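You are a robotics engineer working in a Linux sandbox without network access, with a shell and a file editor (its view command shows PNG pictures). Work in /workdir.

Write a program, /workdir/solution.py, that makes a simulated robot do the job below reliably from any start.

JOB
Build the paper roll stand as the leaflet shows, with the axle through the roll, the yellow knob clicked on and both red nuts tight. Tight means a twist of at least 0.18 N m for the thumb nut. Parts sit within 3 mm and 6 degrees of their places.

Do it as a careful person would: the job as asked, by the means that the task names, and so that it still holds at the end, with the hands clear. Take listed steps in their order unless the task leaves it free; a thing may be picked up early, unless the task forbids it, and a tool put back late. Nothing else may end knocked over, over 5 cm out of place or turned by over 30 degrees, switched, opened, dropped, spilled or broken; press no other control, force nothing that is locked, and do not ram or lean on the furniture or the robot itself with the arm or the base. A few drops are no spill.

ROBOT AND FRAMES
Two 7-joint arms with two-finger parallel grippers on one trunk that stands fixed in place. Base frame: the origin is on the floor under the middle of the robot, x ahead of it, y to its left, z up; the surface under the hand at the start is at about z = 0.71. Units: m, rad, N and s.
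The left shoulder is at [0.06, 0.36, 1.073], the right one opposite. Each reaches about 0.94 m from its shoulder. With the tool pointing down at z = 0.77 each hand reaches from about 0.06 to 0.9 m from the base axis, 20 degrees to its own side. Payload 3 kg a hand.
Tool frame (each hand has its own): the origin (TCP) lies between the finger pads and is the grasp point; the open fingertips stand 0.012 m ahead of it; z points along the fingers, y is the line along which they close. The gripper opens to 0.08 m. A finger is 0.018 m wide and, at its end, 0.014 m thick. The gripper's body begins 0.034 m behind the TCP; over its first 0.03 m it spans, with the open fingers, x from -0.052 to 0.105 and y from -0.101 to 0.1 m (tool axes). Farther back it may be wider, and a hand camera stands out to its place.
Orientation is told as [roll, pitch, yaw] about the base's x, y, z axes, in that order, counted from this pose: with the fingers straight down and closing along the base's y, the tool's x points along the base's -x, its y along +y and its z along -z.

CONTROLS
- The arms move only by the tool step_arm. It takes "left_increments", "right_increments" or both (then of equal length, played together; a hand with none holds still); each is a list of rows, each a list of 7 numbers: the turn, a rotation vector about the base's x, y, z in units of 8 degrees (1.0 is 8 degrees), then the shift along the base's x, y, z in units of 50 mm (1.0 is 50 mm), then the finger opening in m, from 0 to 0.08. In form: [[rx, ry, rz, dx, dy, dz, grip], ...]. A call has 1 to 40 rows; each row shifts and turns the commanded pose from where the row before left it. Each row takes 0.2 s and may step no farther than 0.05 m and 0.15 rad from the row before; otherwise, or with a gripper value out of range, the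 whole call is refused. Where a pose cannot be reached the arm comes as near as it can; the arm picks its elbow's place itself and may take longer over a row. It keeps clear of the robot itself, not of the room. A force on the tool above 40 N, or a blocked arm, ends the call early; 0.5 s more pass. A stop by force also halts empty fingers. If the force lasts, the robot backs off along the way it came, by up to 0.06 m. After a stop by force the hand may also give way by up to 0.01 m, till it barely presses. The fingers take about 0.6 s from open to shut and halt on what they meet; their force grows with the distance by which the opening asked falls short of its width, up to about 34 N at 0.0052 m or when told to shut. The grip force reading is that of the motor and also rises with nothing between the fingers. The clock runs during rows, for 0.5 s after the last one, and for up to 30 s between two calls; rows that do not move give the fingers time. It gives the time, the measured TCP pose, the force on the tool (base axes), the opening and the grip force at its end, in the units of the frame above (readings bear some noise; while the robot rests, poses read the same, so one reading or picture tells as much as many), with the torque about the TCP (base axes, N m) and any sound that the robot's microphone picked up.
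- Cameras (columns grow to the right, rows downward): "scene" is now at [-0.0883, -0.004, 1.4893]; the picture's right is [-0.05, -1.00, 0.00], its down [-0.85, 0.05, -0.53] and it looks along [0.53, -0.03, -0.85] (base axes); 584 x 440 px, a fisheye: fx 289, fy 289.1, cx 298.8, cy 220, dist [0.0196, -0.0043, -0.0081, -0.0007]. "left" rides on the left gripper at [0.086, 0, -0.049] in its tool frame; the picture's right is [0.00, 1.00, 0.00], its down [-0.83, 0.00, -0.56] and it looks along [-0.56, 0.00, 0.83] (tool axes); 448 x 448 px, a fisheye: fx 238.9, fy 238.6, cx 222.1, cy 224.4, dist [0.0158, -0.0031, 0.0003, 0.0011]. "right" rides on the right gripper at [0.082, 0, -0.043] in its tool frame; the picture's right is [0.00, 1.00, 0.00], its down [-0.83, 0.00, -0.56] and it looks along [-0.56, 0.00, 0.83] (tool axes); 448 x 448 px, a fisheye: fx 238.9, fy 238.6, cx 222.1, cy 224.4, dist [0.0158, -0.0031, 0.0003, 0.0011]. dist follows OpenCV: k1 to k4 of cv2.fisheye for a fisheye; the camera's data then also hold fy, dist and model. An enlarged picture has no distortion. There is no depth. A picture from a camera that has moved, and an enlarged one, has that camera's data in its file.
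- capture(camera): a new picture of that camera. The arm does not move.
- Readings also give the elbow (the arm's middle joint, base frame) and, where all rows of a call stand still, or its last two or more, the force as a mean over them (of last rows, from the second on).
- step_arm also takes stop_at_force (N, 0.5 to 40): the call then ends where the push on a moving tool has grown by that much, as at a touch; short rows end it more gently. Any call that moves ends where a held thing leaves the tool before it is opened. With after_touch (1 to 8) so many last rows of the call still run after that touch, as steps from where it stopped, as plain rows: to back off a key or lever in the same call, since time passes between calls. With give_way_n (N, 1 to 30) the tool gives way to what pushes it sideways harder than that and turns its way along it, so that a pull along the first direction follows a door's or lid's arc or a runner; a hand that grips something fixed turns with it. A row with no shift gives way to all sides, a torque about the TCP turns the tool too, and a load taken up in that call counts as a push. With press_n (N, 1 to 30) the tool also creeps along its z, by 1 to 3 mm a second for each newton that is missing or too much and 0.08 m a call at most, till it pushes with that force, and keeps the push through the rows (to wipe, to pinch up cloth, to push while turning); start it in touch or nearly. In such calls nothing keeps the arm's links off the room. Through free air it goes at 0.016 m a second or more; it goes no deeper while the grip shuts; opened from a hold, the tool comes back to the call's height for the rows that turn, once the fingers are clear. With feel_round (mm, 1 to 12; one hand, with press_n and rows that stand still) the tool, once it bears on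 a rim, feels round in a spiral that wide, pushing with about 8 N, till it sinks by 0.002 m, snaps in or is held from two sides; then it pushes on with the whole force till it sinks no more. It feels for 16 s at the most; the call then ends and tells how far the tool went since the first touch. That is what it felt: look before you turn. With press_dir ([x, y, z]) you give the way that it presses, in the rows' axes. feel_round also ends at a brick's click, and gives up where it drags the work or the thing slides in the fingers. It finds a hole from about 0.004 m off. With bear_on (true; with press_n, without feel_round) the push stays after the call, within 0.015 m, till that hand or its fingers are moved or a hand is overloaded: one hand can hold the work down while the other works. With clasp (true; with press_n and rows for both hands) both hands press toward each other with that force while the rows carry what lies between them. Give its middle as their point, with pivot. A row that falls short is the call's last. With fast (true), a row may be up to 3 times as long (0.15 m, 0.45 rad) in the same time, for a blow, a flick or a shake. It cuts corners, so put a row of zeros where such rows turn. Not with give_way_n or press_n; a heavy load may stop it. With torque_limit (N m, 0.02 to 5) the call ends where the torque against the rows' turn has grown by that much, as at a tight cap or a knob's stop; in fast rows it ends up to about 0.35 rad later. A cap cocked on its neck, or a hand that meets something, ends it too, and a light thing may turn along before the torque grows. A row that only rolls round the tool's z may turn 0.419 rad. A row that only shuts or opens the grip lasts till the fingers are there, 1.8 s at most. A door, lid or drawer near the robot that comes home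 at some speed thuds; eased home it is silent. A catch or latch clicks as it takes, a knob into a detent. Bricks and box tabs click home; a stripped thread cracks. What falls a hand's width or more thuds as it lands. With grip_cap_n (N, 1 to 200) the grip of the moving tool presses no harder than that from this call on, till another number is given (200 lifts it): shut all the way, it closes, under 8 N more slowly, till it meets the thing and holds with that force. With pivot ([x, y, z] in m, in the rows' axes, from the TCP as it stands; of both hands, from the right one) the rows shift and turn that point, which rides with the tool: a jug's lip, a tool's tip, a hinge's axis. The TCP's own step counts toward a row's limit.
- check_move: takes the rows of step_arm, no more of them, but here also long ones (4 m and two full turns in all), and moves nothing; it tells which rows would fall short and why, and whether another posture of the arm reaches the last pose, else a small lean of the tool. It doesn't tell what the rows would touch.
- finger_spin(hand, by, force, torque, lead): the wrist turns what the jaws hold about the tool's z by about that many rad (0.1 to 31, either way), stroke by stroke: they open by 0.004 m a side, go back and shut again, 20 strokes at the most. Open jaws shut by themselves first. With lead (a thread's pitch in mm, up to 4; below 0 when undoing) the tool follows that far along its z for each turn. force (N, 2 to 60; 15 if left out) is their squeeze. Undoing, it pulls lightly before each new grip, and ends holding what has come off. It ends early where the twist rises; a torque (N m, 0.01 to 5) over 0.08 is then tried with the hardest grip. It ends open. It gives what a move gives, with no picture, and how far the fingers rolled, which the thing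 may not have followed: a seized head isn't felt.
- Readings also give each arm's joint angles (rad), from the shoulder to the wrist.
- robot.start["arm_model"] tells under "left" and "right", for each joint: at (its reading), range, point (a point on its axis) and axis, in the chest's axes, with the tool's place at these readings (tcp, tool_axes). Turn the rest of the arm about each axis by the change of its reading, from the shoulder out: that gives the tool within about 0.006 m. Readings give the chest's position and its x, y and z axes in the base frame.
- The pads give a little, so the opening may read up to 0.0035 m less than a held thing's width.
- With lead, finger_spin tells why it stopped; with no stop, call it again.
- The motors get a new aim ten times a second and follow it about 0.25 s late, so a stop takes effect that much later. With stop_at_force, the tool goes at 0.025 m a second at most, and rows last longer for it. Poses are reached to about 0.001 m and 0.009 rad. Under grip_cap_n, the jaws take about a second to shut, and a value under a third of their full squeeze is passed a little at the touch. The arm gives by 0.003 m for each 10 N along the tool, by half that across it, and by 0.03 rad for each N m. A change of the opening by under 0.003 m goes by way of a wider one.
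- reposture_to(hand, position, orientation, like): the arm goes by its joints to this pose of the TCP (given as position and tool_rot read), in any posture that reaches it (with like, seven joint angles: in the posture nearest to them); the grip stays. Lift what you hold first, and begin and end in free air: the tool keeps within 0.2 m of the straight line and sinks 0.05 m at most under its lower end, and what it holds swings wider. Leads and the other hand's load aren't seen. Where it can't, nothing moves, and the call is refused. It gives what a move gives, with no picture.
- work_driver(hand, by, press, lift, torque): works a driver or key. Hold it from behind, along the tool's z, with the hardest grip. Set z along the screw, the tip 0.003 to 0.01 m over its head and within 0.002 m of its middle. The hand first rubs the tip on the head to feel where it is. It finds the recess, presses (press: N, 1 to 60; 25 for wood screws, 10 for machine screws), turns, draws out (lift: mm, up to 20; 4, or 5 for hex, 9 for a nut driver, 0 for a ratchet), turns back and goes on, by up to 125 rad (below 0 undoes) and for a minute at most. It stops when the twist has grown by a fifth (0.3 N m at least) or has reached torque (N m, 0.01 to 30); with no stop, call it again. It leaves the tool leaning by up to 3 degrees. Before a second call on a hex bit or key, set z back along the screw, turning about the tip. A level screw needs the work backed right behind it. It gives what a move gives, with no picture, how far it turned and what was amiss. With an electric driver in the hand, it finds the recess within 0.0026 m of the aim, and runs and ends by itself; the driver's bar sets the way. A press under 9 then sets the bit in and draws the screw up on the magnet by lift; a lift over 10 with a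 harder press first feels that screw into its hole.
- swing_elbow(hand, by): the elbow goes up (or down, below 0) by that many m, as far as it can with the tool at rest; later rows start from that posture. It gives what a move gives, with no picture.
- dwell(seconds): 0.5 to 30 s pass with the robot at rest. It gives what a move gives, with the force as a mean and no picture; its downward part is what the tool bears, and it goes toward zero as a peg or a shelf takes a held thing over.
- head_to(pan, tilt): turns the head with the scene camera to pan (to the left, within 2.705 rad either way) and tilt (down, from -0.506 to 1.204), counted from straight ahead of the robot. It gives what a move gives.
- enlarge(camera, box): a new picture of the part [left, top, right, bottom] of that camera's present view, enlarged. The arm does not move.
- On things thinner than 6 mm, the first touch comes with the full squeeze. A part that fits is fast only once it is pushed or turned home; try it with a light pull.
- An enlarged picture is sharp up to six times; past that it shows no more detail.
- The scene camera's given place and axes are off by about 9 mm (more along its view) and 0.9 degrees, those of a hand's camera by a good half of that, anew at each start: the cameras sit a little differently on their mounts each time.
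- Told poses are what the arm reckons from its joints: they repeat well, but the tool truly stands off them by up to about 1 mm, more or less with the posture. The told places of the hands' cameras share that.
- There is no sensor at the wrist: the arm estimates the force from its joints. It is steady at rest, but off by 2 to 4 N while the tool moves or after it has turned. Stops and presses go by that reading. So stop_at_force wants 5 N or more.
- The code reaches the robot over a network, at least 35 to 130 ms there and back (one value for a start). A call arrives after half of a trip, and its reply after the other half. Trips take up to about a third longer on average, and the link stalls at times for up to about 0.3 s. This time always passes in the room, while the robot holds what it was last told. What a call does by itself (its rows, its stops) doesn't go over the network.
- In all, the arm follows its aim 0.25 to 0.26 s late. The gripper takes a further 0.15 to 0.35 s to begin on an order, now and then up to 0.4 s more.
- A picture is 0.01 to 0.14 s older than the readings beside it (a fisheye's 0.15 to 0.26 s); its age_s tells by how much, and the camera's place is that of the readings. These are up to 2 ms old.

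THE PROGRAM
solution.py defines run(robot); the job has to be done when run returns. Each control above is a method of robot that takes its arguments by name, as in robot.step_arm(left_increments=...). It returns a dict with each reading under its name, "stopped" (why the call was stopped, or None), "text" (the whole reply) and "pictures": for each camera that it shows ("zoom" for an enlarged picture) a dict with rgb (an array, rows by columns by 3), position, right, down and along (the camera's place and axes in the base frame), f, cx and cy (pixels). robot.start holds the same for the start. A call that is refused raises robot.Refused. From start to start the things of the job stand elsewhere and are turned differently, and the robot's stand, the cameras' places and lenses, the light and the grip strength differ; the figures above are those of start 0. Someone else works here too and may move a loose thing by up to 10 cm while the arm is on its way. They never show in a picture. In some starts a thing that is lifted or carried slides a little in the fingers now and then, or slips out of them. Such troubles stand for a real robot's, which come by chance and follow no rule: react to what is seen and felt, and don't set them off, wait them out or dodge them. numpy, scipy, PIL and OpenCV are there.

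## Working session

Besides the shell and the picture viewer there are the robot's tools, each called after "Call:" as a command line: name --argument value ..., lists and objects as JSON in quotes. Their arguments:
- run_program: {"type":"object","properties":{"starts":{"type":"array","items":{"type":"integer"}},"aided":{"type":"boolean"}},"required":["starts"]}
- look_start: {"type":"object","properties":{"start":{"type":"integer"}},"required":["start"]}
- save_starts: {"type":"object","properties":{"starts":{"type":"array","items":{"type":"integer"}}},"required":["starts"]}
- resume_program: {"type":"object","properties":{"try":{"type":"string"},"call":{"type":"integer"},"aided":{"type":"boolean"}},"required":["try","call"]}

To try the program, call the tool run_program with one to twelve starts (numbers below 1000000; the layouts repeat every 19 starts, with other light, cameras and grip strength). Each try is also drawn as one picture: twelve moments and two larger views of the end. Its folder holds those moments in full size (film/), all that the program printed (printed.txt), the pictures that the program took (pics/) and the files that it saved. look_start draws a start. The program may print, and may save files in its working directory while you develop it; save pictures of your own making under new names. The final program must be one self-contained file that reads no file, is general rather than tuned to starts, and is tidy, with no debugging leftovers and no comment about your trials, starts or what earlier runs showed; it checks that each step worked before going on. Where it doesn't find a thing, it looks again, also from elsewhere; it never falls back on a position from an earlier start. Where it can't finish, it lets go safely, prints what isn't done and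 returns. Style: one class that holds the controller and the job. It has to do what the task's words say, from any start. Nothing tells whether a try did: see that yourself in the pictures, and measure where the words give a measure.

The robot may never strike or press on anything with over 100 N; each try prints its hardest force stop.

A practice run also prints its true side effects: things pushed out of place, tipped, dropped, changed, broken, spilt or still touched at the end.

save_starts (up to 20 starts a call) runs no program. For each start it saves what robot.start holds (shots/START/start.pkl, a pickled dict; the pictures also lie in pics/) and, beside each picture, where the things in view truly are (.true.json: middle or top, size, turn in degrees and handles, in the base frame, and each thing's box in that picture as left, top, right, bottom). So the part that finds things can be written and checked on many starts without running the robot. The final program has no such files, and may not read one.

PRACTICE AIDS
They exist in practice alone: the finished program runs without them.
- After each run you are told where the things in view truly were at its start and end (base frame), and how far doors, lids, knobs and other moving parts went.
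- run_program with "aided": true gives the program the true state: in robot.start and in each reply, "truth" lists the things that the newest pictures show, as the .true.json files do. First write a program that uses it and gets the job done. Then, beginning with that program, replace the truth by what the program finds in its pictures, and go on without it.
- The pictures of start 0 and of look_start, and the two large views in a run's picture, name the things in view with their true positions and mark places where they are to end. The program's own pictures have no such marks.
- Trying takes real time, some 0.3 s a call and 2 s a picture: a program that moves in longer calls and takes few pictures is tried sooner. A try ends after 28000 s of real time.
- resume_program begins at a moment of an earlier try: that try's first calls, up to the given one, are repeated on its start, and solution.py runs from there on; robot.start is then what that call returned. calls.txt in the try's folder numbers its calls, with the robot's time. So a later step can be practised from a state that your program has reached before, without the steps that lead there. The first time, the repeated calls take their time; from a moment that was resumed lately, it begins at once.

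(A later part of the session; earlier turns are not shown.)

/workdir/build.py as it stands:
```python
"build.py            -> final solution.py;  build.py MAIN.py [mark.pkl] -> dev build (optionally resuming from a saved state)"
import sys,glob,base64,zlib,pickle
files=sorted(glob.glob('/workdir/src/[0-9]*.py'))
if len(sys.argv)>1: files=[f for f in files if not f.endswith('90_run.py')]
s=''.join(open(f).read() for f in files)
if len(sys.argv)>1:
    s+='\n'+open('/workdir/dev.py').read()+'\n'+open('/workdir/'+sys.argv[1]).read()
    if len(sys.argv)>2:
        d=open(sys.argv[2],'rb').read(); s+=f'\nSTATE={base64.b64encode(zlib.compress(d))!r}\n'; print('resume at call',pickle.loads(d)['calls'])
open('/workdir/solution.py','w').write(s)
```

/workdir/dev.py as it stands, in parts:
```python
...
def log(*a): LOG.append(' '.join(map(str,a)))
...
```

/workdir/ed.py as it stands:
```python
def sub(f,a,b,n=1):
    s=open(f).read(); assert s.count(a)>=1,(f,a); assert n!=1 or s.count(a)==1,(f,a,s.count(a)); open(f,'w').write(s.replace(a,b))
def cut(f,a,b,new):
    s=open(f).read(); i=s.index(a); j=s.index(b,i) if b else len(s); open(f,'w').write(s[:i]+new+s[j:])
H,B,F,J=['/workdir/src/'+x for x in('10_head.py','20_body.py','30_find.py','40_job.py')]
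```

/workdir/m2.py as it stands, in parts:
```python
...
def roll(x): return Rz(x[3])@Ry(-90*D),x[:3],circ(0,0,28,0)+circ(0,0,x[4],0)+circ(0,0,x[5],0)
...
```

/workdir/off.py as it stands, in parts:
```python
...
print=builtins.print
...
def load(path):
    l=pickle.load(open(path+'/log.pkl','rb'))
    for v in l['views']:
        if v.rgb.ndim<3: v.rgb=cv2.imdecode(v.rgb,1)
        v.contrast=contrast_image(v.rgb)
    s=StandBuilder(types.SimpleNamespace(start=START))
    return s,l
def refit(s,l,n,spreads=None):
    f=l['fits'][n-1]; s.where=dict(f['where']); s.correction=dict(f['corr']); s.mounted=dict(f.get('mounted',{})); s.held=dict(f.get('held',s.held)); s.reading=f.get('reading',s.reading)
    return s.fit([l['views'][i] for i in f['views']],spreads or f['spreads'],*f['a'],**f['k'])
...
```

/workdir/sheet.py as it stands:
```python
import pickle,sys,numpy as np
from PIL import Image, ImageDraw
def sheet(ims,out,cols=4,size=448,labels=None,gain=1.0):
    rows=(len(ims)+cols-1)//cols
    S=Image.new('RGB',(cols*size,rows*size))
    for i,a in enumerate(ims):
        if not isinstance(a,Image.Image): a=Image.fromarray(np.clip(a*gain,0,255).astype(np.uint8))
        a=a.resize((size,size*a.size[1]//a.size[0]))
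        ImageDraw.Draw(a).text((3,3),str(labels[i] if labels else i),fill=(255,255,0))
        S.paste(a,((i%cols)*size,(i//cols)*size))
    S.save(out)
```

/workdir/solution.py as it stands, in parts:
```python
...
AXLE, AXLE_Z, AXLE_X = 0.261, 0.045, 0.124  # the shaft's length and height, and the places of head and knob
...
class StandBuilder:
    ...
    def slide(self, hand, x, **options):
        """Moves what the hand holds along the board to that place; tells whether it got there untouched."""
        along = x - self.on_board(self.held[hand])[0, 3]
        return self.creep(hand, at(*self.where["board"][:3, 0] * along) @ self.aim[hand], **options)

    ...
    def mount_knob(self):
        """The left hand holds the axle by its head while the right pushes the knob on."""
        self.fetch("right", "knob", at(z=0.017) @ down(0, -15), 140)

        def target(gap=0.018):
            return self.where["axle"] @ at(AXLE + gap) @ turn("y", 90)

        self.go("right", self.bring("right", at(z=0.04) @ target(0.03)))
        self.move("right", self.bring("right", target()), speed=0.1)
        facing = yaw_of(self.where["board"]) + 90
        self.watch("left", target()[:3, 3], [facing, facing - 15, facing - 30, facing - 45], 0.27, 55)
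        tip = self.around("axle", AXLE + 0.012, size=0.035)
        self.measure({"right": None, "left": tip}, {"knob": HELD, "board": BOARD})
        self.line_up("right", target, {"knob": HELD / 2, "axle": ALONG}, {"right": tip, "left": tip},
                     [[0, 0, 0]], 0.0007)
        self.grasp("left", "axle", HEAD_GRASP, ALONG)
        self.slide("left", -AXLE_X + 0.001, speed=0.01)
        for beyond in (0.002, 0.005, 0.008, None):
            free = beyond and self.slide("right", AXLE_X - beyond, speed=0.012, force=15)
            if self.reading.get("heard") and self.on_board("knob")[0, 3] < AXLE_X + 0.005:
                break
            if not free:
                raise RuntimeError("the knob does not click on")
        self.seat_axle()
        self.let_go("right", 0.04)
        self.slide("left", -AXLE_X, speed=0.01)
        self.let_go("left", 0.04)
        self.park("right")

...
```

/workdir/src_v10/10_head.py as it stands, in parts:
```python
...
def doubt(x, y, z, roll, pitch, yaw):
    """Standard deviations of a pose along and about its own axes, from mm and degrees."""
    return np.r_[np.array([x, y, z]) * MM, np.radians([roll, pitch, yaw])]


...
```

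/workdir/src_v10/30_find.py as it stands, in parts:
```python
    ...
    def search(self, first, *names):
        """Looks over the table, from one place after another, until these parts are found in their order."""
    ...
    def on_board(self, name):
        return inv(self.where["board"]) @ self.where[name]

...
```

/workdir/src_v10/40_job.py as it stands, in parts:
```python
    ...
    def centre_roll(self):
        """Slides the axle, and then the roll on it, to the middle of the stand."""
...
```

```bash
cd /workdir; cat off.py; ls runs/067_start110 | head -20
```

```text
"offline helpers: load source + logs"
import glob,pickle,json,sys,types
exec(''.join(open(f).read() for f in sorted(glob.glob('/workdir/src/[0-9]*.py')))+'\n'+open('/workdir/dev.py').read())
from sheet import sheet
print=builtins.print
START=pickle.load(open('/workdir/shots/0/start.pkl','rb'))
def load(path):
    l=pickle.load(open(path+'/log.pkl','rb'))
    for v in l['views']:
        if v.rgb.ndim<3: v.rgb=cv2.imdecode(v.rgb,1)
        v.contrast=contrast_image(v.rgb)
    s=StandBuilder(types.SimpleNamespace(start=START))
    return s,l
def refit(s,l,n,spreads=None):
    f=l['fits'][n-1]; s.where=dict(f['where']); s.correction=dict(f['corr']); s.mounted=dict(f.get('mounted',{})); s.held=dict(f.get('held',s.held)); s.reading=f.get('reading',s.reading)
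    return s.fit([l['views'][i] for i in f['views']],spreads or f['spreads'],*f['a'],**f['k'])
def truth(n):
    T={}
    for c in ('left','right','scene'):
        cur=json.load(open(f'/workdir/shots/{n%19}/pics/000_{c}.true.json'))['things']
        for t in cur: T[(t['name'],tuple(t['centre']))]=t
    return list(T.values())
def tune(name,make,p,cases,steps=(.6,.3,.15)):
    "coordinate descent on shape parameters; cases = [(run,[fit numbers])]"
    L=[(load('runs/'+r),ns) for r,ns in cases]
    def score(p):
        SHAPES[name].solids=make(**p); tot=0
        for (s,l),ns in L:
            for n in ns:
                refit(s,l,n)
                for e in s.evidence:
                    if e.name.startswith(name): tot+=(e.strength*np.exp(-.5*(e.places/np.maximum(1,.00025*e.scale)[:,None])**2)).max(1)@e.length/e.length.sum()
        return tot
    best=score(p); print(name,round(best,3),p)
    for st in steps:
        for k in p:
            for sg in (1,-1):
                moved=False
                while (sc:=score(q:={**p,k:round(p[k]+sg*st,2)}))>best: best,p,moved=sc,q,True
                if moved: break
        print(name,round(best,3),p)
calls.txt
film
film.png
pics
printed.txt
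solution.py
```

```bash
cd /workdir; cat > o23.py <<'EOF'
from off import *
import re
res=[]
for d in sorted(glob.glob('runs/058_*')+glob.glob('runs/063_*')):
    t=open(d+'/log.txt').read()
    m=re.search(r'begin centre_roll.*?\n(.*?)\n== ',t,re.S)
    if not m: continue
    ns=[int(x) for x in re.findall(r' meas (\d+)-\d+ [^\n]*roll[^\n]*knob',m.group(1))]
    if not ns: continue
    s,l=load(d); n=ns[-1]; sp=l['fits'][n-1]['spreads']
    refit(s,l,n); a=s.on_board('knob')[:3,3]*1000-[124,35,45]; r0=s.on_board('roll')[0,3]*1000
    r=refit(s,l,n,{**sp,'axle':doubt(2,.5,.5,.1,.1,.1)})
    k=s.on_board('knob')[:3,3]*1000-[124,35,45]; x=s.on_board('axle')[:3,3]*1000-[-124,35,45]
    print(d[5:],a.round(1),'| knob',k.round(1),'axle',x.round(1),round(r['axle'],2),'roll',round(r0,1)); res.append([*k,*x])
print(np.mean(res,0),np.std(res,0))
EOF
timeout 500 python3 o23.py
```

```text
058_start62 [1.1 1.5 0.5] | knob [1.1 1.5 0.5] axle [0.9 1.8 1. ] 0.78 roll 1.3
058_start64 [0.7 2.2 0. ] | knob [0.7 2.2 0. ] axle [-0.1  1.1 -0.1] 0.82 roll -0.9
058_start67 [0.6 0.5 0.2] | knob [0.6 0.5 0.2] axle [0.3 2.1 0.4] 0.65 roll -0.2
058_start68 [1.8 1.  0.5] | knob [1.8 1.  0.5] axle [ 1.3  1.9 -0.3] 0.5 roll -1.0
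058_start70 [1.4 0.5 0.1] | knob [1.4 0.5 0.1] axle [2.5 0.6 0.7] 0.69 roll -0.8
058_start73 [1.2 1.2 1. ] | knob [1.3 1.2 0.9] axle [0.9 0.5 0.3] 0.76 roll 0.4
058_start74 [1.  0.4 0.4] | knob [1.  0.4 0.4] axle [1.3 1.6 0.2] 0.71 roll 0.6
058_start78 [1.8 1.1 0.6] | knob [1.8 1.1 0.6] axle [2.6 1.8 1.3] 0.78 roll 0.0
058_start79 [-0.7  1.1  0.6] | knob [-0.7  1.1  0.6] axle [-0.3  1.3  0.6] 0.8 roll -0.2
058_start82 [ 0.6  1.6 -0.5] | knob [ 0.6  1.6 -0.5] axle [0.8 1.4 0.6] 0.85 roll 1.1
058_start87 [0.7 1.4 0.9] | knob [0.7 1.4 0.9] axle [1.7 0.6 0.5] 0.72 roll 0.1
058_start90 [-1.2  1.1  1. ] | knob [-1.2  1.1  1. ] axle [-1.6  0.7  0.2] 0.83 roll -1.6
063_start100 [-0.2  1.8  0.3] | knob [-0.2  1.8  0.3] axle [-0.4  1.9  0.7] 0.86 roll -0.0
063_start101 [ 0.   1.1 -0.2] | knob [ 0.   1.1 -0.2] axle [0.8 1.5 0.8] 0.86 roll 1.1
063_start102 [-0.3  1.4  0.9] | knob [-0.3  1.4  0.9] axle [0.4 1.1 0.7] 0.84 roll -0.9
063_start103 [-0.9  0.7  0.7] | knob [-0.9  0.7  0.7] axle [0.8 0.8 0.8] 0.79 roll -0.5
063_start104 [ 0.8  2.9 -0.1] | knob [ 0.8  2.9 -0.1] axle [0.2 1.  0.6] 0.67 roll -0.3
063_start105 [0.8 1.1 0. ] | knob [0.8 1.1 0. ] axle [0.6 1.8 1. ] 0.72 roll 0.5
063_start95 [0.1 1.3 0.8] | knob [0.1 1.3 0.8] axle [0.1 0.8 0.5] 0.83 roll -0.7
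063_start96 [0.5 0.6 0.3] | knob [0.5 0.6 0.3] axle [1.5 0.4 1.8] 0.76 roll 0.2
063_start97 [0.1 1.4 0.9] | knob [0.1 1.4 0.9] axle [0.  1.2 0.3] 0.85 roll 0.8
063_start98 [-1.1  0.6  1.5] | knob [-1.1  0.6  1.5] axle [-0.3  0.8  0.8] 0.77 roll 1.2
[0.41 1.2  0.47 0.63 1.21 0.61] [0.85 0.59 0.46 0.95 0.52 0.43]
```

```bash
cd /workdir; cat > e4.py <<'EOF'
from ed import *
sub(J,'''        self.slide("left", -AXLE_X, speed=0.01)
''','''        self.slide("left", -AXLE_X - 0.001, speed=0.01)  # the arm gives by about that much
''')
EOF
python3 e4.py; python3 build.py; python3 lint.py; diff final_v10.py solution.py; rm -rf src_v11; cp -r src src_v11
```

```text
undefined set()
unused set()
no attr set()
1733 lines
1496c1496
<         self.slide("left", -AXLE_X, speed=0.01)
---
>         self.slide("left", -AXLE_X - 0.001, speed=0.01)  # the arm gives by about that much
```

Call:
run_program --starts '[118,119,120,121,122,123,124,125,126,127,128,129]'

```text
start 118: the program ran to its end; ended at 1045 s after 627 calls; force stops 0; side effects: none; picture: runs/068_start118/film.png
truly, at the start (base frame, m): roll stand board middle [0.473, -0.011, 0.731], turned 127.0 degrees; forked side piece middle [0.452, -0.255, 0.72], turned 0.0 degrees; forked side piece middle [0.456, -0.345, 0.72], turned 0.0 degrees; wooden axle middle [0.394, 0.39, 0.729], turned -178.0 degrees; drawing paper roll middle [0.462, 0.392, 0.742], turned -178.0 degrees; pen ledge middle [0.553, 0.395, 0.729], turned -88.0 degrees; paper clamp bar middle [0.344, 0.389, 0.726], turned -88.0 degrees; thumb nut middle [0.267, -0.275, 0.718], turned -166.0 degrees; thumb nut middle [0.428, -0.445, 0.718], turned 152.0 degrees; axle knob middle [0.277, -0.146, 0.72], turned -11.0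 degrees; roll stand leaflet middle [0.765, 0.402, 0.843], turned -89.0 degrees; pine green marker cap middle [0.737, -0.29, 0.826], turned -74.0 degrees; salmon marker cap middle [0.749, -0.28, 0.829], turned -101.0 degrees; yellow marker cap middle [0.762, -0.272, 0.825], turned -96.0 degrees; small black parts tray middle [0.415, -0.3, 0.715], turned -90.0 degrees; lilac marker cap middle [0.735, -0.331, 0.82], turned 26.0 degrees
truly, at the end (base frame, m): roll stand board middle [0.462, 0.019, 0.731], turned -97.0 degrees; forked side piece middle [0.512, 0.128, 0.769], turned 83.0 degrees; forked side piece middle [0.483, -0.099, 0.769], turned -97.0 degrees; wooden axle middle [0.497, 0.017, 0.775], turned 173.0 degrees; drawing paper roll middle [0.497, 0.014, 0.771], turned 8.0 degrees; pen ledge middle [0.497, 0.015, 0.82], turned -97.0 degrees; paper clamp bar middle [0.411, 0.026, 0.735], turned -98.0 degrees; thumb nut middle [0.394, -0.098, 0.748], turned -122.0 degrees; thumb nut middle [0.427, 0.15, 0.748], turned 110.0 degrees; axle knob middle [0.48, -0.119, 0.775], turned 173.0 degrees; large black parts tray middle [0.47, 0.393, 0.719], turned -88.0 degrees; small black parts tray middle [0.415, -0.3, 0.715], turned -90.0 degrees
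The stand is built.

start 119: the program ran to its end; ended at 1010 s after 527 calls; force stops 0; side effects: none; picture: runs/068_start119/film.png
truly, at the start (base frame, m): roll stand board middle [0.496, -0.076, 0.731], turned -88.0 degrees; forked side piece middle [0.496, -0.32, 0.72], turned 15.0 degrees; forked side piece middle [0.524, -0.406, 0.72], turned 15.0 degrees; wooden axle middle [0.413, 0.28, 0.729], turned 177.0 degrees; drawing paper roll middle [0.481, 0.277, 0.742], turned 177.0 degrees; pen ledge middle [0.594, 0.293, 0.729], turned 73.0 degrees; paper clamp bar middle [0.363, 0.283, 0.726], turned -93.0 degrees; thumb nut middle [0.371, -0.519, 0.718], turned -127.0 degrees; thumb nut middle [0.351, -0.183, 0.718], turned 144.0 degrees; axle knob middle [0.427, -0.543, 0.72], turned 4.0 degrees; large black parts tray middle [0.487, 0.277, 0.719], turned -93.0 degrees; small black parts tray middle [0.473, -0.373, 0.715], turned -75.0 degrees; roll stand leaflet middle [0.786, 0.32, 0.843], turned -90.0 degrees; pine green marker cap middle [0.787, -0.39, 0.826], turned -74.0 degrees; salmon marker cap middle [0.799, -0.38, 0.829], turned -101.0 degrees; emerald green marker cap middle [0.733, -0.247, 0.716], turned -77.0 degrees
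truly, at the end (base frame, m): roll stand board middle [0.491, -0.067, 0.731], turned -90.0 degrees; forked side piece middle [0.526, 0.047, 0.769], turned 90.0 degrees; forked side piece middle [0.527, -0.182, 0.769], turned 90.0 degrees; wooden axle middle [0.526, -0.064, 0.775], turned -180.0 degrees; drawing paper roll middle [0.526, -0.066, 0.771], turned -45.0 degrees; pen ledge middle [0.526, -0.067, 0.82], turned 90.0 degrees; paper clamp bar middle [0.439, -0.067, 0.735], turned -90.0 degrees; thumb nut middle [0.438, 0.057, 0.748], turned -151.0 degrees; thumb nut middle [0.439, -0.193, 0.748], turned 128.0 degrees; axle knob middle [0.527, -0.202, 0.775], turned -180.0 degrees; small black parts tray middle [0.473, -0.373, 0.715], turned -75.0 degrees
The stand is built.

start 120: the program ran to its end; ended at 1034 s after 557 calls; force stops 0; side effects: none; picture: runs/068_start120/film.png
truly, at the start (base frame, m): roll stand board middle [0.512, 0.027, 0.731], turned -87.0 degrees; forked side piece middle [0.521, -0.205, 0.72], turned 0.0 degrees; forked side piece middle [0.524, -0.295, 0.72], turned 0.0 degrees; wooden axle middle [0.432, 0.437, 0.729], turned 176.0 degrees; drawing paper roll middle [0.5, 0.433, 0.742], turned 176.0 degrees; pen ledge middle [0.609, 0.39, 0.729], turned -97.0 degrees; paper clamp bar middle [0.382, 0.441, 0.726], turned -94.0 degrees; thumb nut middle [0.387, 0.042, 0.718], turned -47.0 degrees; thumb nut middle [0.336, -0.203, 0.718], turned -124.0 degrees; axle knob middle [0.351, -0.062, 0.72], turned -29.0 degrees; large black parts tray middle [0.506, 0.433, 0.719], turned -94.0 degrees; pine green marker cap middle [0.787, -0.24, 0.826], turned -74.0 degrees; salmon marker cap middle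 [0.799, -0.23, 0.829], turned -101.0 degrees; yellow marker cap middle [0.812, -0.222, 0.825], turned -96.0 degrees; lilac marker cap middle [0.785, -0.281, 0.82], turned 26.0 degrees; mint green marker cap middle [0.799, -0.273, 0.823], turned 41.0 degrees
truly, at the end (base frame, m): roll stand board middle [0.513, 0.026, 0.731], turned -88.0 degrees; forked side piece middle [0.553, -0.087, 0.769], turned 92.0 degrees; forked side piece middle [0.543, 0.143, 0.769], turned 92.0 degrees; wooden axle middle [0.548, 0.029, 0.775], turned -178.0 degrees; drawing paper roll middle [0.548, 0.027, 0.771], turned -178.0 degrees; pen ledge middle [0.548, 0.028, 0.82], turned -88.0 degrees; paper clamp bar middle [0.461, 0.024, 0.735], turned -88.0 degrees; thumb nut middle [0.455, 0.149, 0.748], turned -67.0 degrees; thumb nut middle [0.466, -0.101, 0.748], turned -105.0 degrees; axle knob middle [0.554, -0.108, 0.775], turned -178.0 degrees; large black parts tray middle [0.506, 0.433, 0.719], turned -94.0 degrees
Trouble: the knob does not click on.
The stand is built.

start 121: the program ran to its end; ended at 1066 s after 586 calls; force stops 0; side effects: none; picture: runs/068_start121/film.png
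truly, at the start (base frame, m): roll stand board middle [0.471, 0.053, 0.731], turned -74.0 degrees; forked side piece middle [0.522, -0.245, 0.72], turned -64.0 degrees; forked side piece middle [0.54, -0.333, 0.72], turned -64.0 degrees; wooden axle middle [0.415, 0.415, 0.729], turned -176.0 degrees; drawing paper roll middle [0.484, 0.42, 0.742], turned -176.0 degrees; pen ledge middle [0.61, 0.378, 0.729], turned -96.0 degrees; paper clamp bar middle [0.366, 0.412, 0.726], turned -86.0 degrees; thumb nut middle [0.404, -0.326, 0.722], turned -78.0 degrees; thumb nut middle [0.328, -0.275, 0.718], turned 123.0 degrees; axle knob middle [0.311, 0.004, 0.72], turned -125.0 degrees; pine green marker cap middle [0.787, -0.24, 0.826], turned -74.0 degrees; salmon marker cap middle [0.799, -0.23, 0.829], turned -101.0 degrees; yellow marker cap middle [0.812, -0.222, 0.825], turned -96.0 degrees; lilac marker cap middle [0.785, -0.281, 0.82], turned 26.0 degrees; mint green marker cap middle [0.799, -0.273, 0.823], turned 41.0 degrees; turquoise marker cap middle [0.827, -0.223, 0.825], turned -79.0 degrees
truly, at the end (base frame, m): roll stand board middle [0.473, 0.046, 0.731], turned -92.0 degrees; forked side piece middle [0.505, -0.07, 0.769], turned 88.0 degrees; forked side piece middle [0.513, 0.16, 0.769], turned 88.0 degrees; wooden axle middle [0.509, 0.047, 0.775], turned 178.0 degrees; drawing paper roll middle [0.509, 0.046, 0.771], turned -129.0 degrees; pen ledge middle [0.509, 0.045, 0.82], turned -92.0 degrees; paper clamp bar middle [0.421, 0.048, 0.735], turned -92.0 degrees; thumb nut middle [0.426, 0.173, 0.748], turned -155.0 degrees; thumb nut middle [0.417, -0.077, 0.748], turned 110.0 degrees; axle knob middle [0.504, -0.091, 0.775],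 turned -2.0 degrees; large black parts tray middle [0.49, 0.42, 0.719], turned -86.0 degrees
Trouble: a part slipped out of the fingers.
Trouble: the nut2 does not go over its stud.
The stand is built.

start 122: the program ran to its end; ended at 978 s after 512 calls; force stops 0; side effects: none; picture: runs/068_start122/film.png
truly, at the start (base frame, m): roll stand board middle [0.503, -0.035, 0.731], turned -127.0 degrees; forked side piece middle [0.514, -0.291, 0.72], turned -1.0 degrees; forked side piece middle [0.517, -0.382, 0.72], turned -1.0 degrees; wooden axle middle [0.444, 0.328, 0.729], turned -176.0 degrees; drawing paper roll middle [0.512, 0.333, 0.742], turned -176.0 degrees; pen ledge middle [0.59, 0.344, 0.729], turned -85.0 degrees; paper clamp bar middle [0.395, 0.325, 0.726], turned -86.0 degrees; thumb nut middle [0.306, -0.358, 0.718], turned 81.0 degrees; thumb nut middle [0.335, -0.265, 0.718], turned 82.0 degrees; axle knob middle [0.308, -0.417, 0.72], turned -124.0 degrees; pine green marker cap middle [0.787, -0.34, 0.826], turned -74.0 degrees; salmon marker cap middle [0.799, -0.33, 0.829], turned -101.0 degrees; yellow marker cap middle [0.812, -0.322, 0.825], turned -96.0 degrees; lilac marker cap middle [0.785, -0.381, 0.82], turned 26.0 degrees; mint green marker cap middle [0.799, -0.373, 0.823], turned 41.0 degrees; turquoise marker cap middle [0.827, -0.323, 0.825], turned -79.0 degrees
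truly, at the end (base frame, m): roll stand board middle [0.501, -0.038, 0.731], turned -96.0 degrees; forked side piece middle [0.524, -0.156, 0.769], turned 84.0 degrees; forked side piece middle [0.549, 0.072, 0.769], turned 84.0 degrees; wooden axle middle [0.537, -0.039, 0.775], turned 174.0 degrees; drawing paper roll middle [0.537, -0.042, 0.771], turned -49.0 degrees; pen ledge middle [0.536, -0.041, 0.82], turned -96.0 degrees; paper clamp bar middle [0.449, -0.033, 0.735], turned -96.0 degrees; thumb nut middle [0.436, -0.157, 0.748], turned 88.0 degrees; thumb nut middle [0.463, 0.092, 0.748], turned 50.0 degrees; axle knob middle [0.522, -0.176, 0.775], turned -6.0 degrees; small black parts tray middle [0.477, -0.336, 0.715], turned -91.0 degrees; large black parts tray middle [0.519, 0.333, 0.719], turned -86.0 degrees
The stand is built.

start 123: the program ran to its end; ended at 1039 s after 565 calls; force stops 0; side effects: none; picture: runs/068_start123/film.png
truly, at the start (base frame, m): roll stand board middle [0.521, 0.015, 0.731], turned -172.0 degrees; forked side piece middle [0.48, -0.332, 0.72], turned -75.0 degrees; forked side piece middle [0.482, -0.422, 0.72], turned -75.0 degrees; wooden axle middle [0.435, 0.353, 0.729], turned 174.0 degrees; drawing paper roll middle [0.503, 0.347, 0.742], turned 174.0 degrees; pen ledge middle [0.638, 0.295, 0.729], turned -101.0 degrees; paper clamp bar middle [0.385, 0.358, 0.726], turned -96.0 degrees; thumb nut middle [0.377, -0.191, 0.718], turned -51.0 degrees; thumb nut middle [0.475, -0.161, 0.718], turned -145.0 degrees; axle knob middle [0.451, -0.221, 0.72], turned 47.0 degrees; emerald green marker cap middle [0.733, -0.197, 0.716], turned -77.0 degrees; pine green marker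 cap middle [0.787, -0.34, 0.826], turned -74.0 degrees; rose pink marker cap middle [0.747, -0.189, 0.716], turned -79.0 degrees; salmon marker cap middle [0.799, -0.33, 0.829], turned -101.0 degrees; yellow marker cap middle [0.812, -0.322, 0.825], turned -96.0 degrees; peach marker cap middle [0.764, -0.208, 0.716], turned -77.0 degrees
truly, at the end (base frame, m): roll stand board middle [0.496, -0.016, 0.731], turned -96.0 degrees; forked side piece middle [0.544, 0.095, 0.769], turned 84.0 degrees; forked side piece middle [0.519, -0.134, 0.769], turned 84.0 degrees; wooden axle middle [0.531, -0.018, 0.775], turned 174.0 degrees; drawing paper roll middle [0.531, -0.018, 0.771], turned 98.0 degrees; pen ledge middle [0.531, -0.02, 0.82], turned -96.0 degrees; paper clamp bar middle [0.444, -0.01, 0.735], turned -97.0 degrees; thumb nut middle [0.43, -0.134, 0.748], turned -104.0 degrees; thumb nut middle [0.458, 0.114, 0.748], turned -175.0 degrees; axle knob middle [0.516, -0.155, 0.775], turned 174.0 degrees; small black parts tray middle [0.443, -0.376, 0.715], turned -91.0 degrees; large black parts tray middle [0.51, 0.346, 0.719], turned -96.0 degrees
The stand is built.

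start 124: the program ran to its end; ended at 934 s after 505 calls; force stops 0; side effects: none; picture: runs/068_start124/film.png
truly, at the start (base frame, m): roll stand board middle [0.569, -0.027, 0.731], turned -94.0 degrees; forked side piece middle [0.57, -0.294, 0.72], turned 5.0 degrees; forked side piece middle [0.575, -0.384, 0.72], turned 5.0 degrees; wooden axle middle [0.488, 0.335, 0.729], turned 175.0 degrees; drawing paper roll middle [0.556, 0.329, 0.742], turned 175.0 degrees; pen ledge middle [0.689, 0.395, 0.729], turned 80.0 degrees; paper clamp bar middle [0.438, 0.339, 0.726], turned -95.0 degrees; thumb nut middle [0.384, -0.221, 0.718], turned 101.0 degrees; thumb nut middle [0.561, -0.48, 0.718], turned 48.0 degrees; axle knob middle [0.445, -0.351, 0.724], turned 69.0 degrees; small black parts tray middle [0.534, -0.34, 0.715], turned -89.0 degrees; large black parts tray middle [0.562, 0.328, 0.719], turned -95.0 degrees; pine green marker cap middle [0.837, -0.34, 0.826], turned -74.0 degrees; emerald green marker cap middle [0.783, -0.197, 0.716], turned -77.0 degrees; emerald green marker middle [0.795, -0.25, 0.716], turned -79.0 degrees; salmon marker cap middle [0.849, -0.33, 0.829], turned -101.0 degrees
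truly, at the end (base frame, m): roll stand board middle [0.565, -0.028, 0.731], turned -95.0 degrees; forked side piece middle [0.592, -0.145, 0.769], turned 85.0 degrees; forked side piece middle [0.61, 0.083, 0.769], turned 85.0 degrees; wooden axle middle [0.602, -0.027, 0.775], turned 175.0 degrees; drawing paper roll middle [0.601, -0.031, 0.771], turned -56.0 degrees; pen ledge middle [0.6, -0.031, 0.82], turned 85.0 degrees; paper clamp bar middle [0.513, -0.024, 0.735], turned -95.0 degrees; thumb nut middle [0.503, -0.149, 0.748], turned 101.0 degrees; thumb nut middle [0.524, 0.101, 0.748], turned -26.0 degrees; axle knob middle [0.59, -0.165, 0.775], turned -5.0 degrees; small black parts tray middle [0.534, -0.34, 0.715], turned -89.0 degrees
The stand is built.

start 125: the program ran to its end; ended at 1168 s after 642 calls; force stops 0; side effects: none; picture: runs/068_start125/film.png
truly, at the start (base frame, m): roll stand board middle [0.707, 0.017, 0.731], turned 167.0 degrees; forked side piece middle [0.72, -0.291, 0.72], turned 26.0 degrees; forked side piece middle [0.732, -0.38, 0.72], turned 26.0 degrees; wooden axle middle [0.6, 0.322, 0.729], turned -177.0 degrees; drawing paper roll middle [0.668, 0.326, 0.742], turned -177.0 degrees; pen ledge middle [0.819, 0.387, 0.729], turned 88.0 degrees; paper clamp bar middle [0.551, 0.319, 0.726], turned -87.0 degrees; thumb nut middle [0.677, -0.162, 0.718], turned 154.0 degrees; thumb nut middle [0.557, -0.184, 0.718], turned -154.0 degrees; axle knob middle [0.602, -0.405, 0.724], turned -84.0 degrees; large black parts tray middle [0.674, 0.327, 0.719], turned -87.0 degrees; small black parts tray middle [0.688, -0.339, 0.715], turned -85.0 degrees; roll stand leaflet middle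 [0.998, 0.365, 0.843], turned -91.0 degrees
truly, at the end (base frame, m): roll stand board middle [0.589, -0.036, 0.731], turned -105.0 degrees; forked side piece middle [0.653, 0.066, 0.769], turned 75.0 degrees; forked side piece middle [0.594, -0.156, 0.769], turned -105.0 degrees; wooden axle middle [0.625, -0.043, 0.775], turned 165.0 degrees; drawing paper roll middle [0.624, -0.046, 0.771], turned 34.0 degrees; pen ledge middle [0.623, -0.045, 0.82], turned 75.0 degrees; paper clamp bar middle [0.539, -0.023, 0.735], turned -105.0 degrees; thumb nut middle [0.571, 0.099, 0.748], turned -156.0 degrees; thumb nut middle [0.507, -0.143, 0.748], turned 104.0 degrees; axle knob middle [0.589, -0.176, 0.775], turned -15.0 degrees
The stand is built.

start 126: the program ran to its end; ended at 950 s after 510 calls; force stops 0; side effects: none; picture: runs/068_start126/film.png
truly, at the start (base frame, m): roll stand board middle [0.574, 0.022, 0.731], turned -98.0 degrees; forked side piece middle [0.656, -0.223, 0.72], turned 27.0 degrees; forked side piece middle [0.658, -0.313, 0.72], turned 27.0 degrees; wooden axle middle [0.582, 0.379, 0.729], turned -174.0 degrees; drawing paper roll middle [0.649, 0.387, 0.742], turned -174.0 degrees; pen ledge middle [0.774, 0.301, 0.729], turned -103.0 degrees; paper clamp bar middle [0.532, 0.374, 0.726], turned -84.0 degrees; thumb nut middle [0.486, -0.412, 0.718], turned -87.0 degrees; thumb nut middle [0.6, -0.452, 0.718], turned -153.0 degrees; axle knob middle [0.57, -0.327, 0.724], turned -149.0 degrees; small black parts tray middle [0.618, -0.267, 0.715], turned -91.0 degrees; large black parts tray middle [0.655, 0.388, 0.719], turned -84.0 degrees
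truly, at the end (base frame, m): roll stand board middle [0.57, 0.025, 0.731], turned -99.0 degrees; forked side piece middle [0.586, -0.094, 0.769], turned 81.0 degrees; forked side piece middle [0.624, 0.132, 0.769], turned 81.0 degrees; wooden axle middle [0.606, 0.024, 0.775], turned 171.0 degrees; drawing paper roll middle [0.605, 0.02, 0.771], turned -25.0 degrees; pen ledge middle [0.604, 0.019, 0.82], turned -99.0 degrees; paper clamp bar middle [0.518, 0.033, 0.735], turned -100.0 degrees; thumb nut middle [0.498, -0.09, 0.748], turned -136.0 degrees; thumb nut middle [0.539, 0.156, 0.748], turned 170.0 degrees; axle knob middle [0.583, -0.112, 0.775], turned -9.0 degrees
The stand is built.

start 127: the program ran to its end; ended at 1084 s after 578 calls; force stops 0; side effects: none; picture: runs/068_start127/film.png
truly, at the start (base frame, m): roll stand board middle [0.455, -0.045, 0.731], turned -168.0 degrees; forked side piece middle [0.409, -0.3, 0.72], turned 1.0 degrees; forked side piece middle [0.414, -0.39, 0.72], turned 1.0 degrees; wooden axle middle [0.395, 0.311, 0.729], turned -175.0 degrees; drawing paper roll middle [0.463, 0.318, 0.742], turned -175.0 degrees; pen ledge middle [0.553, 0.326, 0.729], turned -85.0 degrees; paper clamp bar middle [0.345, 0.307, 0.726], turned -85.0 degrees; thumb nut middle [0.415, -0.183, 0.718], turned -163.0 degrees; thumb nut middle [0.256, -0.181, 0.718], turned -120.0 degrees; axle knob middle [0.327, -0.197, 0.72], turned 49.0 degrees; pine green marker cap middle [0.737, -0.341, 0.826], turned -74.0 degrees; salmon marker cap middle [0.749, -0.33, 0.829], turned -101.0 degrees; lilac marker cap middle [0.735, -0.381, 0.82], turned 26.0 degrees; mint green marker cap middle [0.749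, -0.373, 0.823], turned 41.0 degrees; yellow marker cap middle [0.762, -0.322, 0.825], turned -96.0 degrees; turquoise marker cap middle [0.777, -0.324, 0.825], turned -79.0 degrees
truly, at the end (base frame, m): roll stand board middle [0.459, -0.039, 0.731], turned -97.0 degrees; forked side piece middle [0.508, 0.071, 0.769], turned 83.0 degrees; forked side piece middle [0.482, -0.157, 0.769], turned 83.0 degrees; wooden axle middle [0.495, -0.04, 0.775], turned 173.0 degrees; drawing paper roll middle [0.495, -0.044, 0.771], turned -94.0 degrees; pen ledge middle [0.494, -0.043, 0.82], turned -97.0 degrees; paper clamp bar middle [0.408, -0.033, 0.735], turned -97.0 degrees; thumb nut middle [0.422, 0.091, 0.748], turned 167.0 degrees; thumb nut middle [0.393, -0.157, 0.748], turned -124.0 degrees; axle knob middle [0.479, -0.177, 0.775], turned 173.0 degrees; small black parts tray middle [0.373, -0.346, 0.715], turned -89.0 degrees; large black parts tray middle [0.47, 0.318, 0.719], turned -85.0 degrees
Trouble: a part slipped out of the fingers.
The stand is built.

start 128: the program ran to its end; ended at 1048 s after 564 calls; force stops 0; side effects: none; picture: runs/068_start128/film.png
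truly, at the start (base frame, m): roll stand board middle [0.489, 0.114, 0.731], turned -88.0 degrees; forked side piece middle [0.501, -0.155, 0.72], turned 0.0 degrees; forked side piece middle [0.505, -0.245, 0.72], turned 0.0 degrees; wooden axle middle [0.397, 0.454, 0.729], turned -179.0 degrees; drawing paper roll middle [0.466, 0.455, 0.742], turned -179.0 degrees; pen ledge middle [0.557, 0.456, 0.729], turned -89.0 degrees; paper clamp bar middle [0.348, 0.454, 0.726], turned -89.0 degrees; thumb nut middle [0.318, 0.202, 0.718], turned -113.0 degrees; thumb nut middle [0.515, -0.349, 0.718], turned -110.0 degrees; axle knob middle [0.363, -0.042, 0.72], turned 74.0 degrees; large black parts tray middle [0.472, 0.455, 0.719], turned -89.0 degrees; roll stand leaflet middle [0.809, 0.503, 0.843], turned -96.0 degrees; small black parts tray middle [0.465, -0.2, 0.715], turned -90.0 degrees; pine green marker cap middle [0.787, -0.191, 0.826], turned -74.0 degrees; salmon marker cap middle [0.799, -0.18, 0.829], turned -101.0 degrees; emerald green marker cap middle [0.733, -0.047, 0.716], turned -77.0 degrees
truly, at the end (base frame, m): roll stand board middle [0.483, 0.118, 0.731], turned -90.0 degrees; forked side piece middle [0.519, 0.004, 0.769], turned 90.0 degrees; forked side piece middle [0.518, 0.233, 0.769], turned -90.0 degrees; wooden axle middle [0.519, 0.122, 0.775], turned -180.0 degrees; drawing paper roll middle [0.519, 0.118, 0.771], turned -38.0 degrees; pen ledge middle [0.518, 0.118, 0.82], turned -90.0 degrees; paper clamp bar middle [0.431, 0.117, 0.735], turned -90.0 degrees; thumb nut middle [0.431, 0.243, 0.748], turned -146.0 degrees; thumb nut middle [0.431, -0.007, 0.748], turned -113.0 degrees; axle knob middle [0.519, -0.016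, 0.775], turned -180.0 degrees; large black parts tray middle [0.474, 0.455, 0.719], turned -90.0 degrees
Trouble: a part slipped out of the fingers.
The stand is built.

start 129: the program ran to its end; ended at 1057 s after 564 calls; force stops 0; side effects: none; picture: runs/068_start129/film.png
truly, at the start (base frame, m): roll stand board middle [0.623, 0.04, 0.731], turned 144.0 degrees; forked side piece middle [0.587, -0.199, 0.72], turned 0.0 degrees; forked side piece middle [0.591, -0.289, 0.72], turned 0.0 degrees; wooden axle middle [0.52, 0.421, 0.729], turned 175.0 degrees; drawing paper roll middle [0.588, 0.416, 0.742], turned 175.0 degrees; pen ledge middle [0.679, 0.408, 0.729], turned -95.0 degrees; paper clamp bar middle [0.471, 0.426, 0.726], turned -95.0 degrees; thumb nut middle [0.416, 0.047, 0.718], turned 153.0 degrees; thumb nut middle [0.559, -0.398, 0.718], turned 30.0 degrees; axle knob middle [0.489, -0.404, 0.72], turned 130.0 degrees; small black parts tray middle [0.55, -0.244, 0.715], turned -90.0 degrees; large black parts tray middle [0.594, 0.415, 0.719], turned -95.0 degrees; pine green marker cap middle [0.887, -0.24, 0.826], turned -74.0 degrees; salmon marker cap middle [0.899, -0.23, 0.829], turned -101.0 degrees; lilac marker cap middle [0.885, -0.281, 0.82], turned 26.0 degrees; mint green marker cap middle [0.899, -0.273, 0.823], turned 41.0 degrees
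truly, at the end (base frame, m): roll stand board middle [0.614, 0.066, 0.731], turned -96.0 degrees; forked side piece middle [0.661, 0.178, 0.769], turned 84.0 degrees; forked side piece middle [0.638, -0.051, 0.769], turned -96.0 degrees; wooden axle middle [0.649, 0.067, 0.775], turned 174.0 degrees; drawing paper roll middle [0.649, 0.063, 0.771], turned 174.0 degrees; pen ledge middle [0.649, 0.063, 0.82], turned -96.0 degrees; paper clamp bar middle [0.563, 0.072, 0.735], turned -96.0 degrees; thumb nut middle [0.575, 0.196, 0.748], turned 128.0 degrees; thumb nut middle [0.549, -0.053, 0.748], turned 37.0 degrees; axle knob middle [0.636, -0.07, 0.775], turned 174.0 degrees; large black parts tray middle [0.594, 0.415, 0.719], turned -95.0 degrees
The stand is built.
```

```bash
cd /workdir; cat > chk2.py <<'EOF'
import numpy as np
D={
118:((462,19),[(512,128),(483,-99)],(497,17),(497,14),(497,15),(411,26),[(394,-98),(427,150)],(480,-119)),
119:((491,-67),[(526,47),(527,-182)],(526,-64),(526,-66),(526,-67),(439,-67),[(438,57),(439,-193)],(527,-202)),
120:((513,26),[(553,-87),(543,143)],(548,29),(548,27),(548,28),(461,24),[(455,149),(466,-101)],(554,-108)),
121:((473,46),[(505,-70),(513,160)],(509,47),(509,46),(509,45),(421,48),[(426,173),(417,-77)],(504,-91)),
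122:((501,-38),[(524,-156),(549,72)],(537,-39),(537,-42),(536,-41),(449,-33),[(436,-157),(463,92)],(522,-176)),
123:((496,-16),[(544,95),(519,-134)],(531,-18),(531,-18),(531,-20),(444,-10),[(430,-134),(458,114)],(516,-155)),
124:((565,-28),[(592,-145),(610,83)],(602,-27),(601,-31),(600,-31),(513,-24),[(503,-149),(524,101)],(590,-165)),
125:((589,-36),[(653,66),(594,-156)],(625,-43),(624,-46),(623,-45),(539,-23),[(571,99),(507,-143)],(589,-176)),
126:((570,25),[(586,-94),(624,132)],(606,24),(605,20),(604,19),(518,33),[(498,-90),(539,156)],(583,-112)),
127:((459,-39),[(508,71),(482,-157)],(495,-40),(495,-44),(494,-43),(408,-33),[(422,91),(393,-157)],(479,-177)),
128:((483,118),[(519,4),(518,233)],(519,122),(519,118),(518,118),(431,117),[(431,243),(431,-7)],(519,-16)),
129:((614,66),[(661,178),(638,-51)],(649,67),(649,63),(649,63),(563,72),[(575,196),(549,-53)],(636,-70))}
for k,(b,f,ax,ro,le,ba,n,kn) in D.items():
    n=sorted(n,key=lambda p:-p[1]); f=sorted(f,key=lambda p:-p[1])
    d=np.subtract(n[1],n[0])+np.subtract(f[1],f[0]); x=d/np.linalg.norm(d); R=np.array([x,[-x[1],x[0]]])
    o=lambda p,t: R@np.subtract(p,b)-t
    offs=dict(f1=o(f[0],(-115,35)),f2=o(f[1],(115,35)),axle=o(ax,(-3.65,35)),roll=o(ro,(0,35)),ledge=o(le,(0,35)),bar=o(ba,(0,-52)),n1=o(n[0],(-125,-52)),n2=o(n[1],(125,-52)),knob=o(kn,(134.5,35)))
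    print(k,' '.join(f'{a} {np.linalg.norm(v):.1f}' for a,v in offs.items()),'| axle along',offs['axle'][0].round(1),'knob-axle',(offs['knob']-offs['axle'])[0].round(1))
EOF
python3 chk2.py; cmp solution.py runs/068_start120/solution.py && echo same; grep -n "#" solution.py | grep -v "# ----" | cut -c1-150; grep -c "^class " solution.py; grep -n "open(\|pickle\|truth\|import" solution.py; ls runs/068_start120/pics | tail -3; ls runs/068_start121/pics | tail -3
```

```text
118 f1 0.6 f2 1.3 axle 1.1 roll 0.6 ledge 0.6 bar 0.6 n1 0.5 n2 0.3 knob 0.7 | axle along 1.1 knob-axle -1.1
119 f1 1.2 f2 0.5 axle 0.8 roll 0.9 ledge 0.1 bar 0.2 n1 0.9 n2 0.9 knob 0.8 | axle along 0.8 knob-axle -0.1
120 f1 0.6 f2 0.4 axle 2.2 roll 0.5 ledge 0.5 bar 0.3 n1 0.7 n2 0.5 knob 1.2 | axle along 2.2 knob-axle -1.0
121 f1 1.0 f2 1.1 axle 1.7 roll 1.6 ledge 1.0 bar 0.2 n1 0.6 n2 0.4 knob 1.6 | axle along 1.4 knob-axle -0.1
122 f1 0.9 f2 0.7 axle 1.2 roll 1.2 ledge 0.8 bar 0.7 n1 0.2 n2 0.4 knob 0.9 | axle along 0.7 knob-axle -0.3
123 f1 0.8 f2 0.9 axle 1.8 roll 1.9 ledge 0.3 bar 0.4 n1 0.1 n2 0.7 knob 1.5 | axle along 1.8 knob-axle -0.3
124 f1 1.1 f2 1.5 axle 1.8 roll 1.1 ledge 0.2 bar 0.3 n1 0.7 n2 0.6 knob 1.1 | axle along -0.4 knob-axle 0.4
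125 f1 0.7 f2 0.6 axle 2.0 roll 1.6 ledge 0.2 bar 0.4 n1 0.9 n2 0.6 knob 1.2 | axle along 1.2 knob-axle -0.4
126 f1 0.8 f2 0.5 axle 1.5 roll 0.9 ledge 0.6 bar 0.9 n1 0.9 n2 0.3 knob 1.6 | axle along -1.3 knob-axle -0.2
127 f1 1.1 f2 1.5 axle 1.0 roll 1.6 ledge 0.2 bar 0.7 n1 0.3 n2 0.2 knob 0.8 | axle along 0.5 knob-axle -0.2
128 f1 0.3 f2 1.2 axle 1.0 roll 1.0 ledge 0.1 bar 0.9 n1 0.3 n2 0.3 knob 0.8 | axle along -0.3 knob-axle -0.2
129 f1 1.3 f2 1.3 axle 1.0 roll 0.6 ledge 0.6 bar 1.0 n1 0.3 n2 0.5 knob 1.6 | axle along -0.9 knob-axle -0.5
same
23:NEAR = 0.36  # nearer than this to its shoulder, a hand is cramped
25:POSTURE = [-0.6, -0.41, 0.0, 2.48, 0.0, 1.33, 0.0]  # the joint angles of a parked arm
26:WRIST = 150  # how far a hand turns to either side of its middle
27:GIVE = 0.0003  # how far the arm yields along the fingers for each newton
28:SEEN = 0.62  # the share of a part's edges that a picture has to bear out
139:# Long parts lie along their x axis and are gripped along y. Origins: the middle of the board's top, a side
140:# piece's shoulder, the inner face of the axle's head, the roll's middle, and the underside of all others.
161:# How wide each part is between the fingers, and at what height and places along it it can be gripped.
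165:LEANS = (-22, 50)  # how far a hand can lean when it is down on the table
166:AXLE, AXLE_Z, AXLE_X = 0.261, 0.045, 0.124  # the shaft's length and height, and the places of head and knob
167:ROLL_Z, LEDGE_Z, PRONG_Z, STUD_Z = 0.0415, 0.082, 0.094, 0.022  # heights over the board
169:STROKES = {"right": (55, -17), "left": (17, -55)}  # the hand's turns at its stud that keep it off the stand
172:HELD, SLID = doubt(2, 1.2, 2, 0.5, 1.5, 0.5), doubt(5, 1, 5, 0.3, 7, 0.3)  # in the axes of the holding tool
176:HEAD_GRASP = at(-0.0165) @ down(0, -30)  # on the axle's head, clear of the side piece
177:ROLL_GRASP = at(-0.003, 0, 0.003) @ down(0, 10)  # where roll and axle balance, the camera over the side piece
374:        self.in_hand = {}  # each held part's pose in the tool frame
375:        self.entry = {}  # the tool pose from which it is being put in
377:        self.home = {}  # where each part lay at first
378:        self.mounted = {}  # part: what it sits on, and its pose on that
379:        self.doubted = set()  # parts that have to be looked for
380:        self.mistaken = []  # places where something else was taken for a part
381:        self.stuck = 0  # how often a light pull has not freed a part
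895:                elif name == "ledge":  # it may rest on a tray's rim
1099:            self.move(hand, self.aim[hand] @ at(z=-0.0005))  # a fingertip may stand on a rim
1496:        self.slide("left", -AXLE_X - 0.001, speed=0.01)  # the arm gives by about that much
1
7:from contextlib import suppress
8:from functools import cache
9:from itertools import product
10:from types import SimpleNamespace
12:import cv2
13:import numpy as np
14:from scipy.ndimage import gaussian_filter1d, maximum_filter
15:from scipy.spatial.transform import Rotation
594_zoom.png
608_zoom.json
608_zoom.png
617_zoom.png
639_zoom.json
639_zoom.png
```

```bash
cd /workdir; python3 - <<'EOF'
import glob,cv2
from sheet import sheet
ims=[];lab=[]
for n in range(118,130):
    f=sorted(glob.glob(f'runs/068_start{n}/pics/*.png'))[-1]
    ims.append(cv2.resize(cv2.imread(f)[:,:,::-1],(448,448))); lab.append(str(n))
sheet(ims,'tmp/a.png',4,448,lab)
EOF
```

```text
(no output)
```

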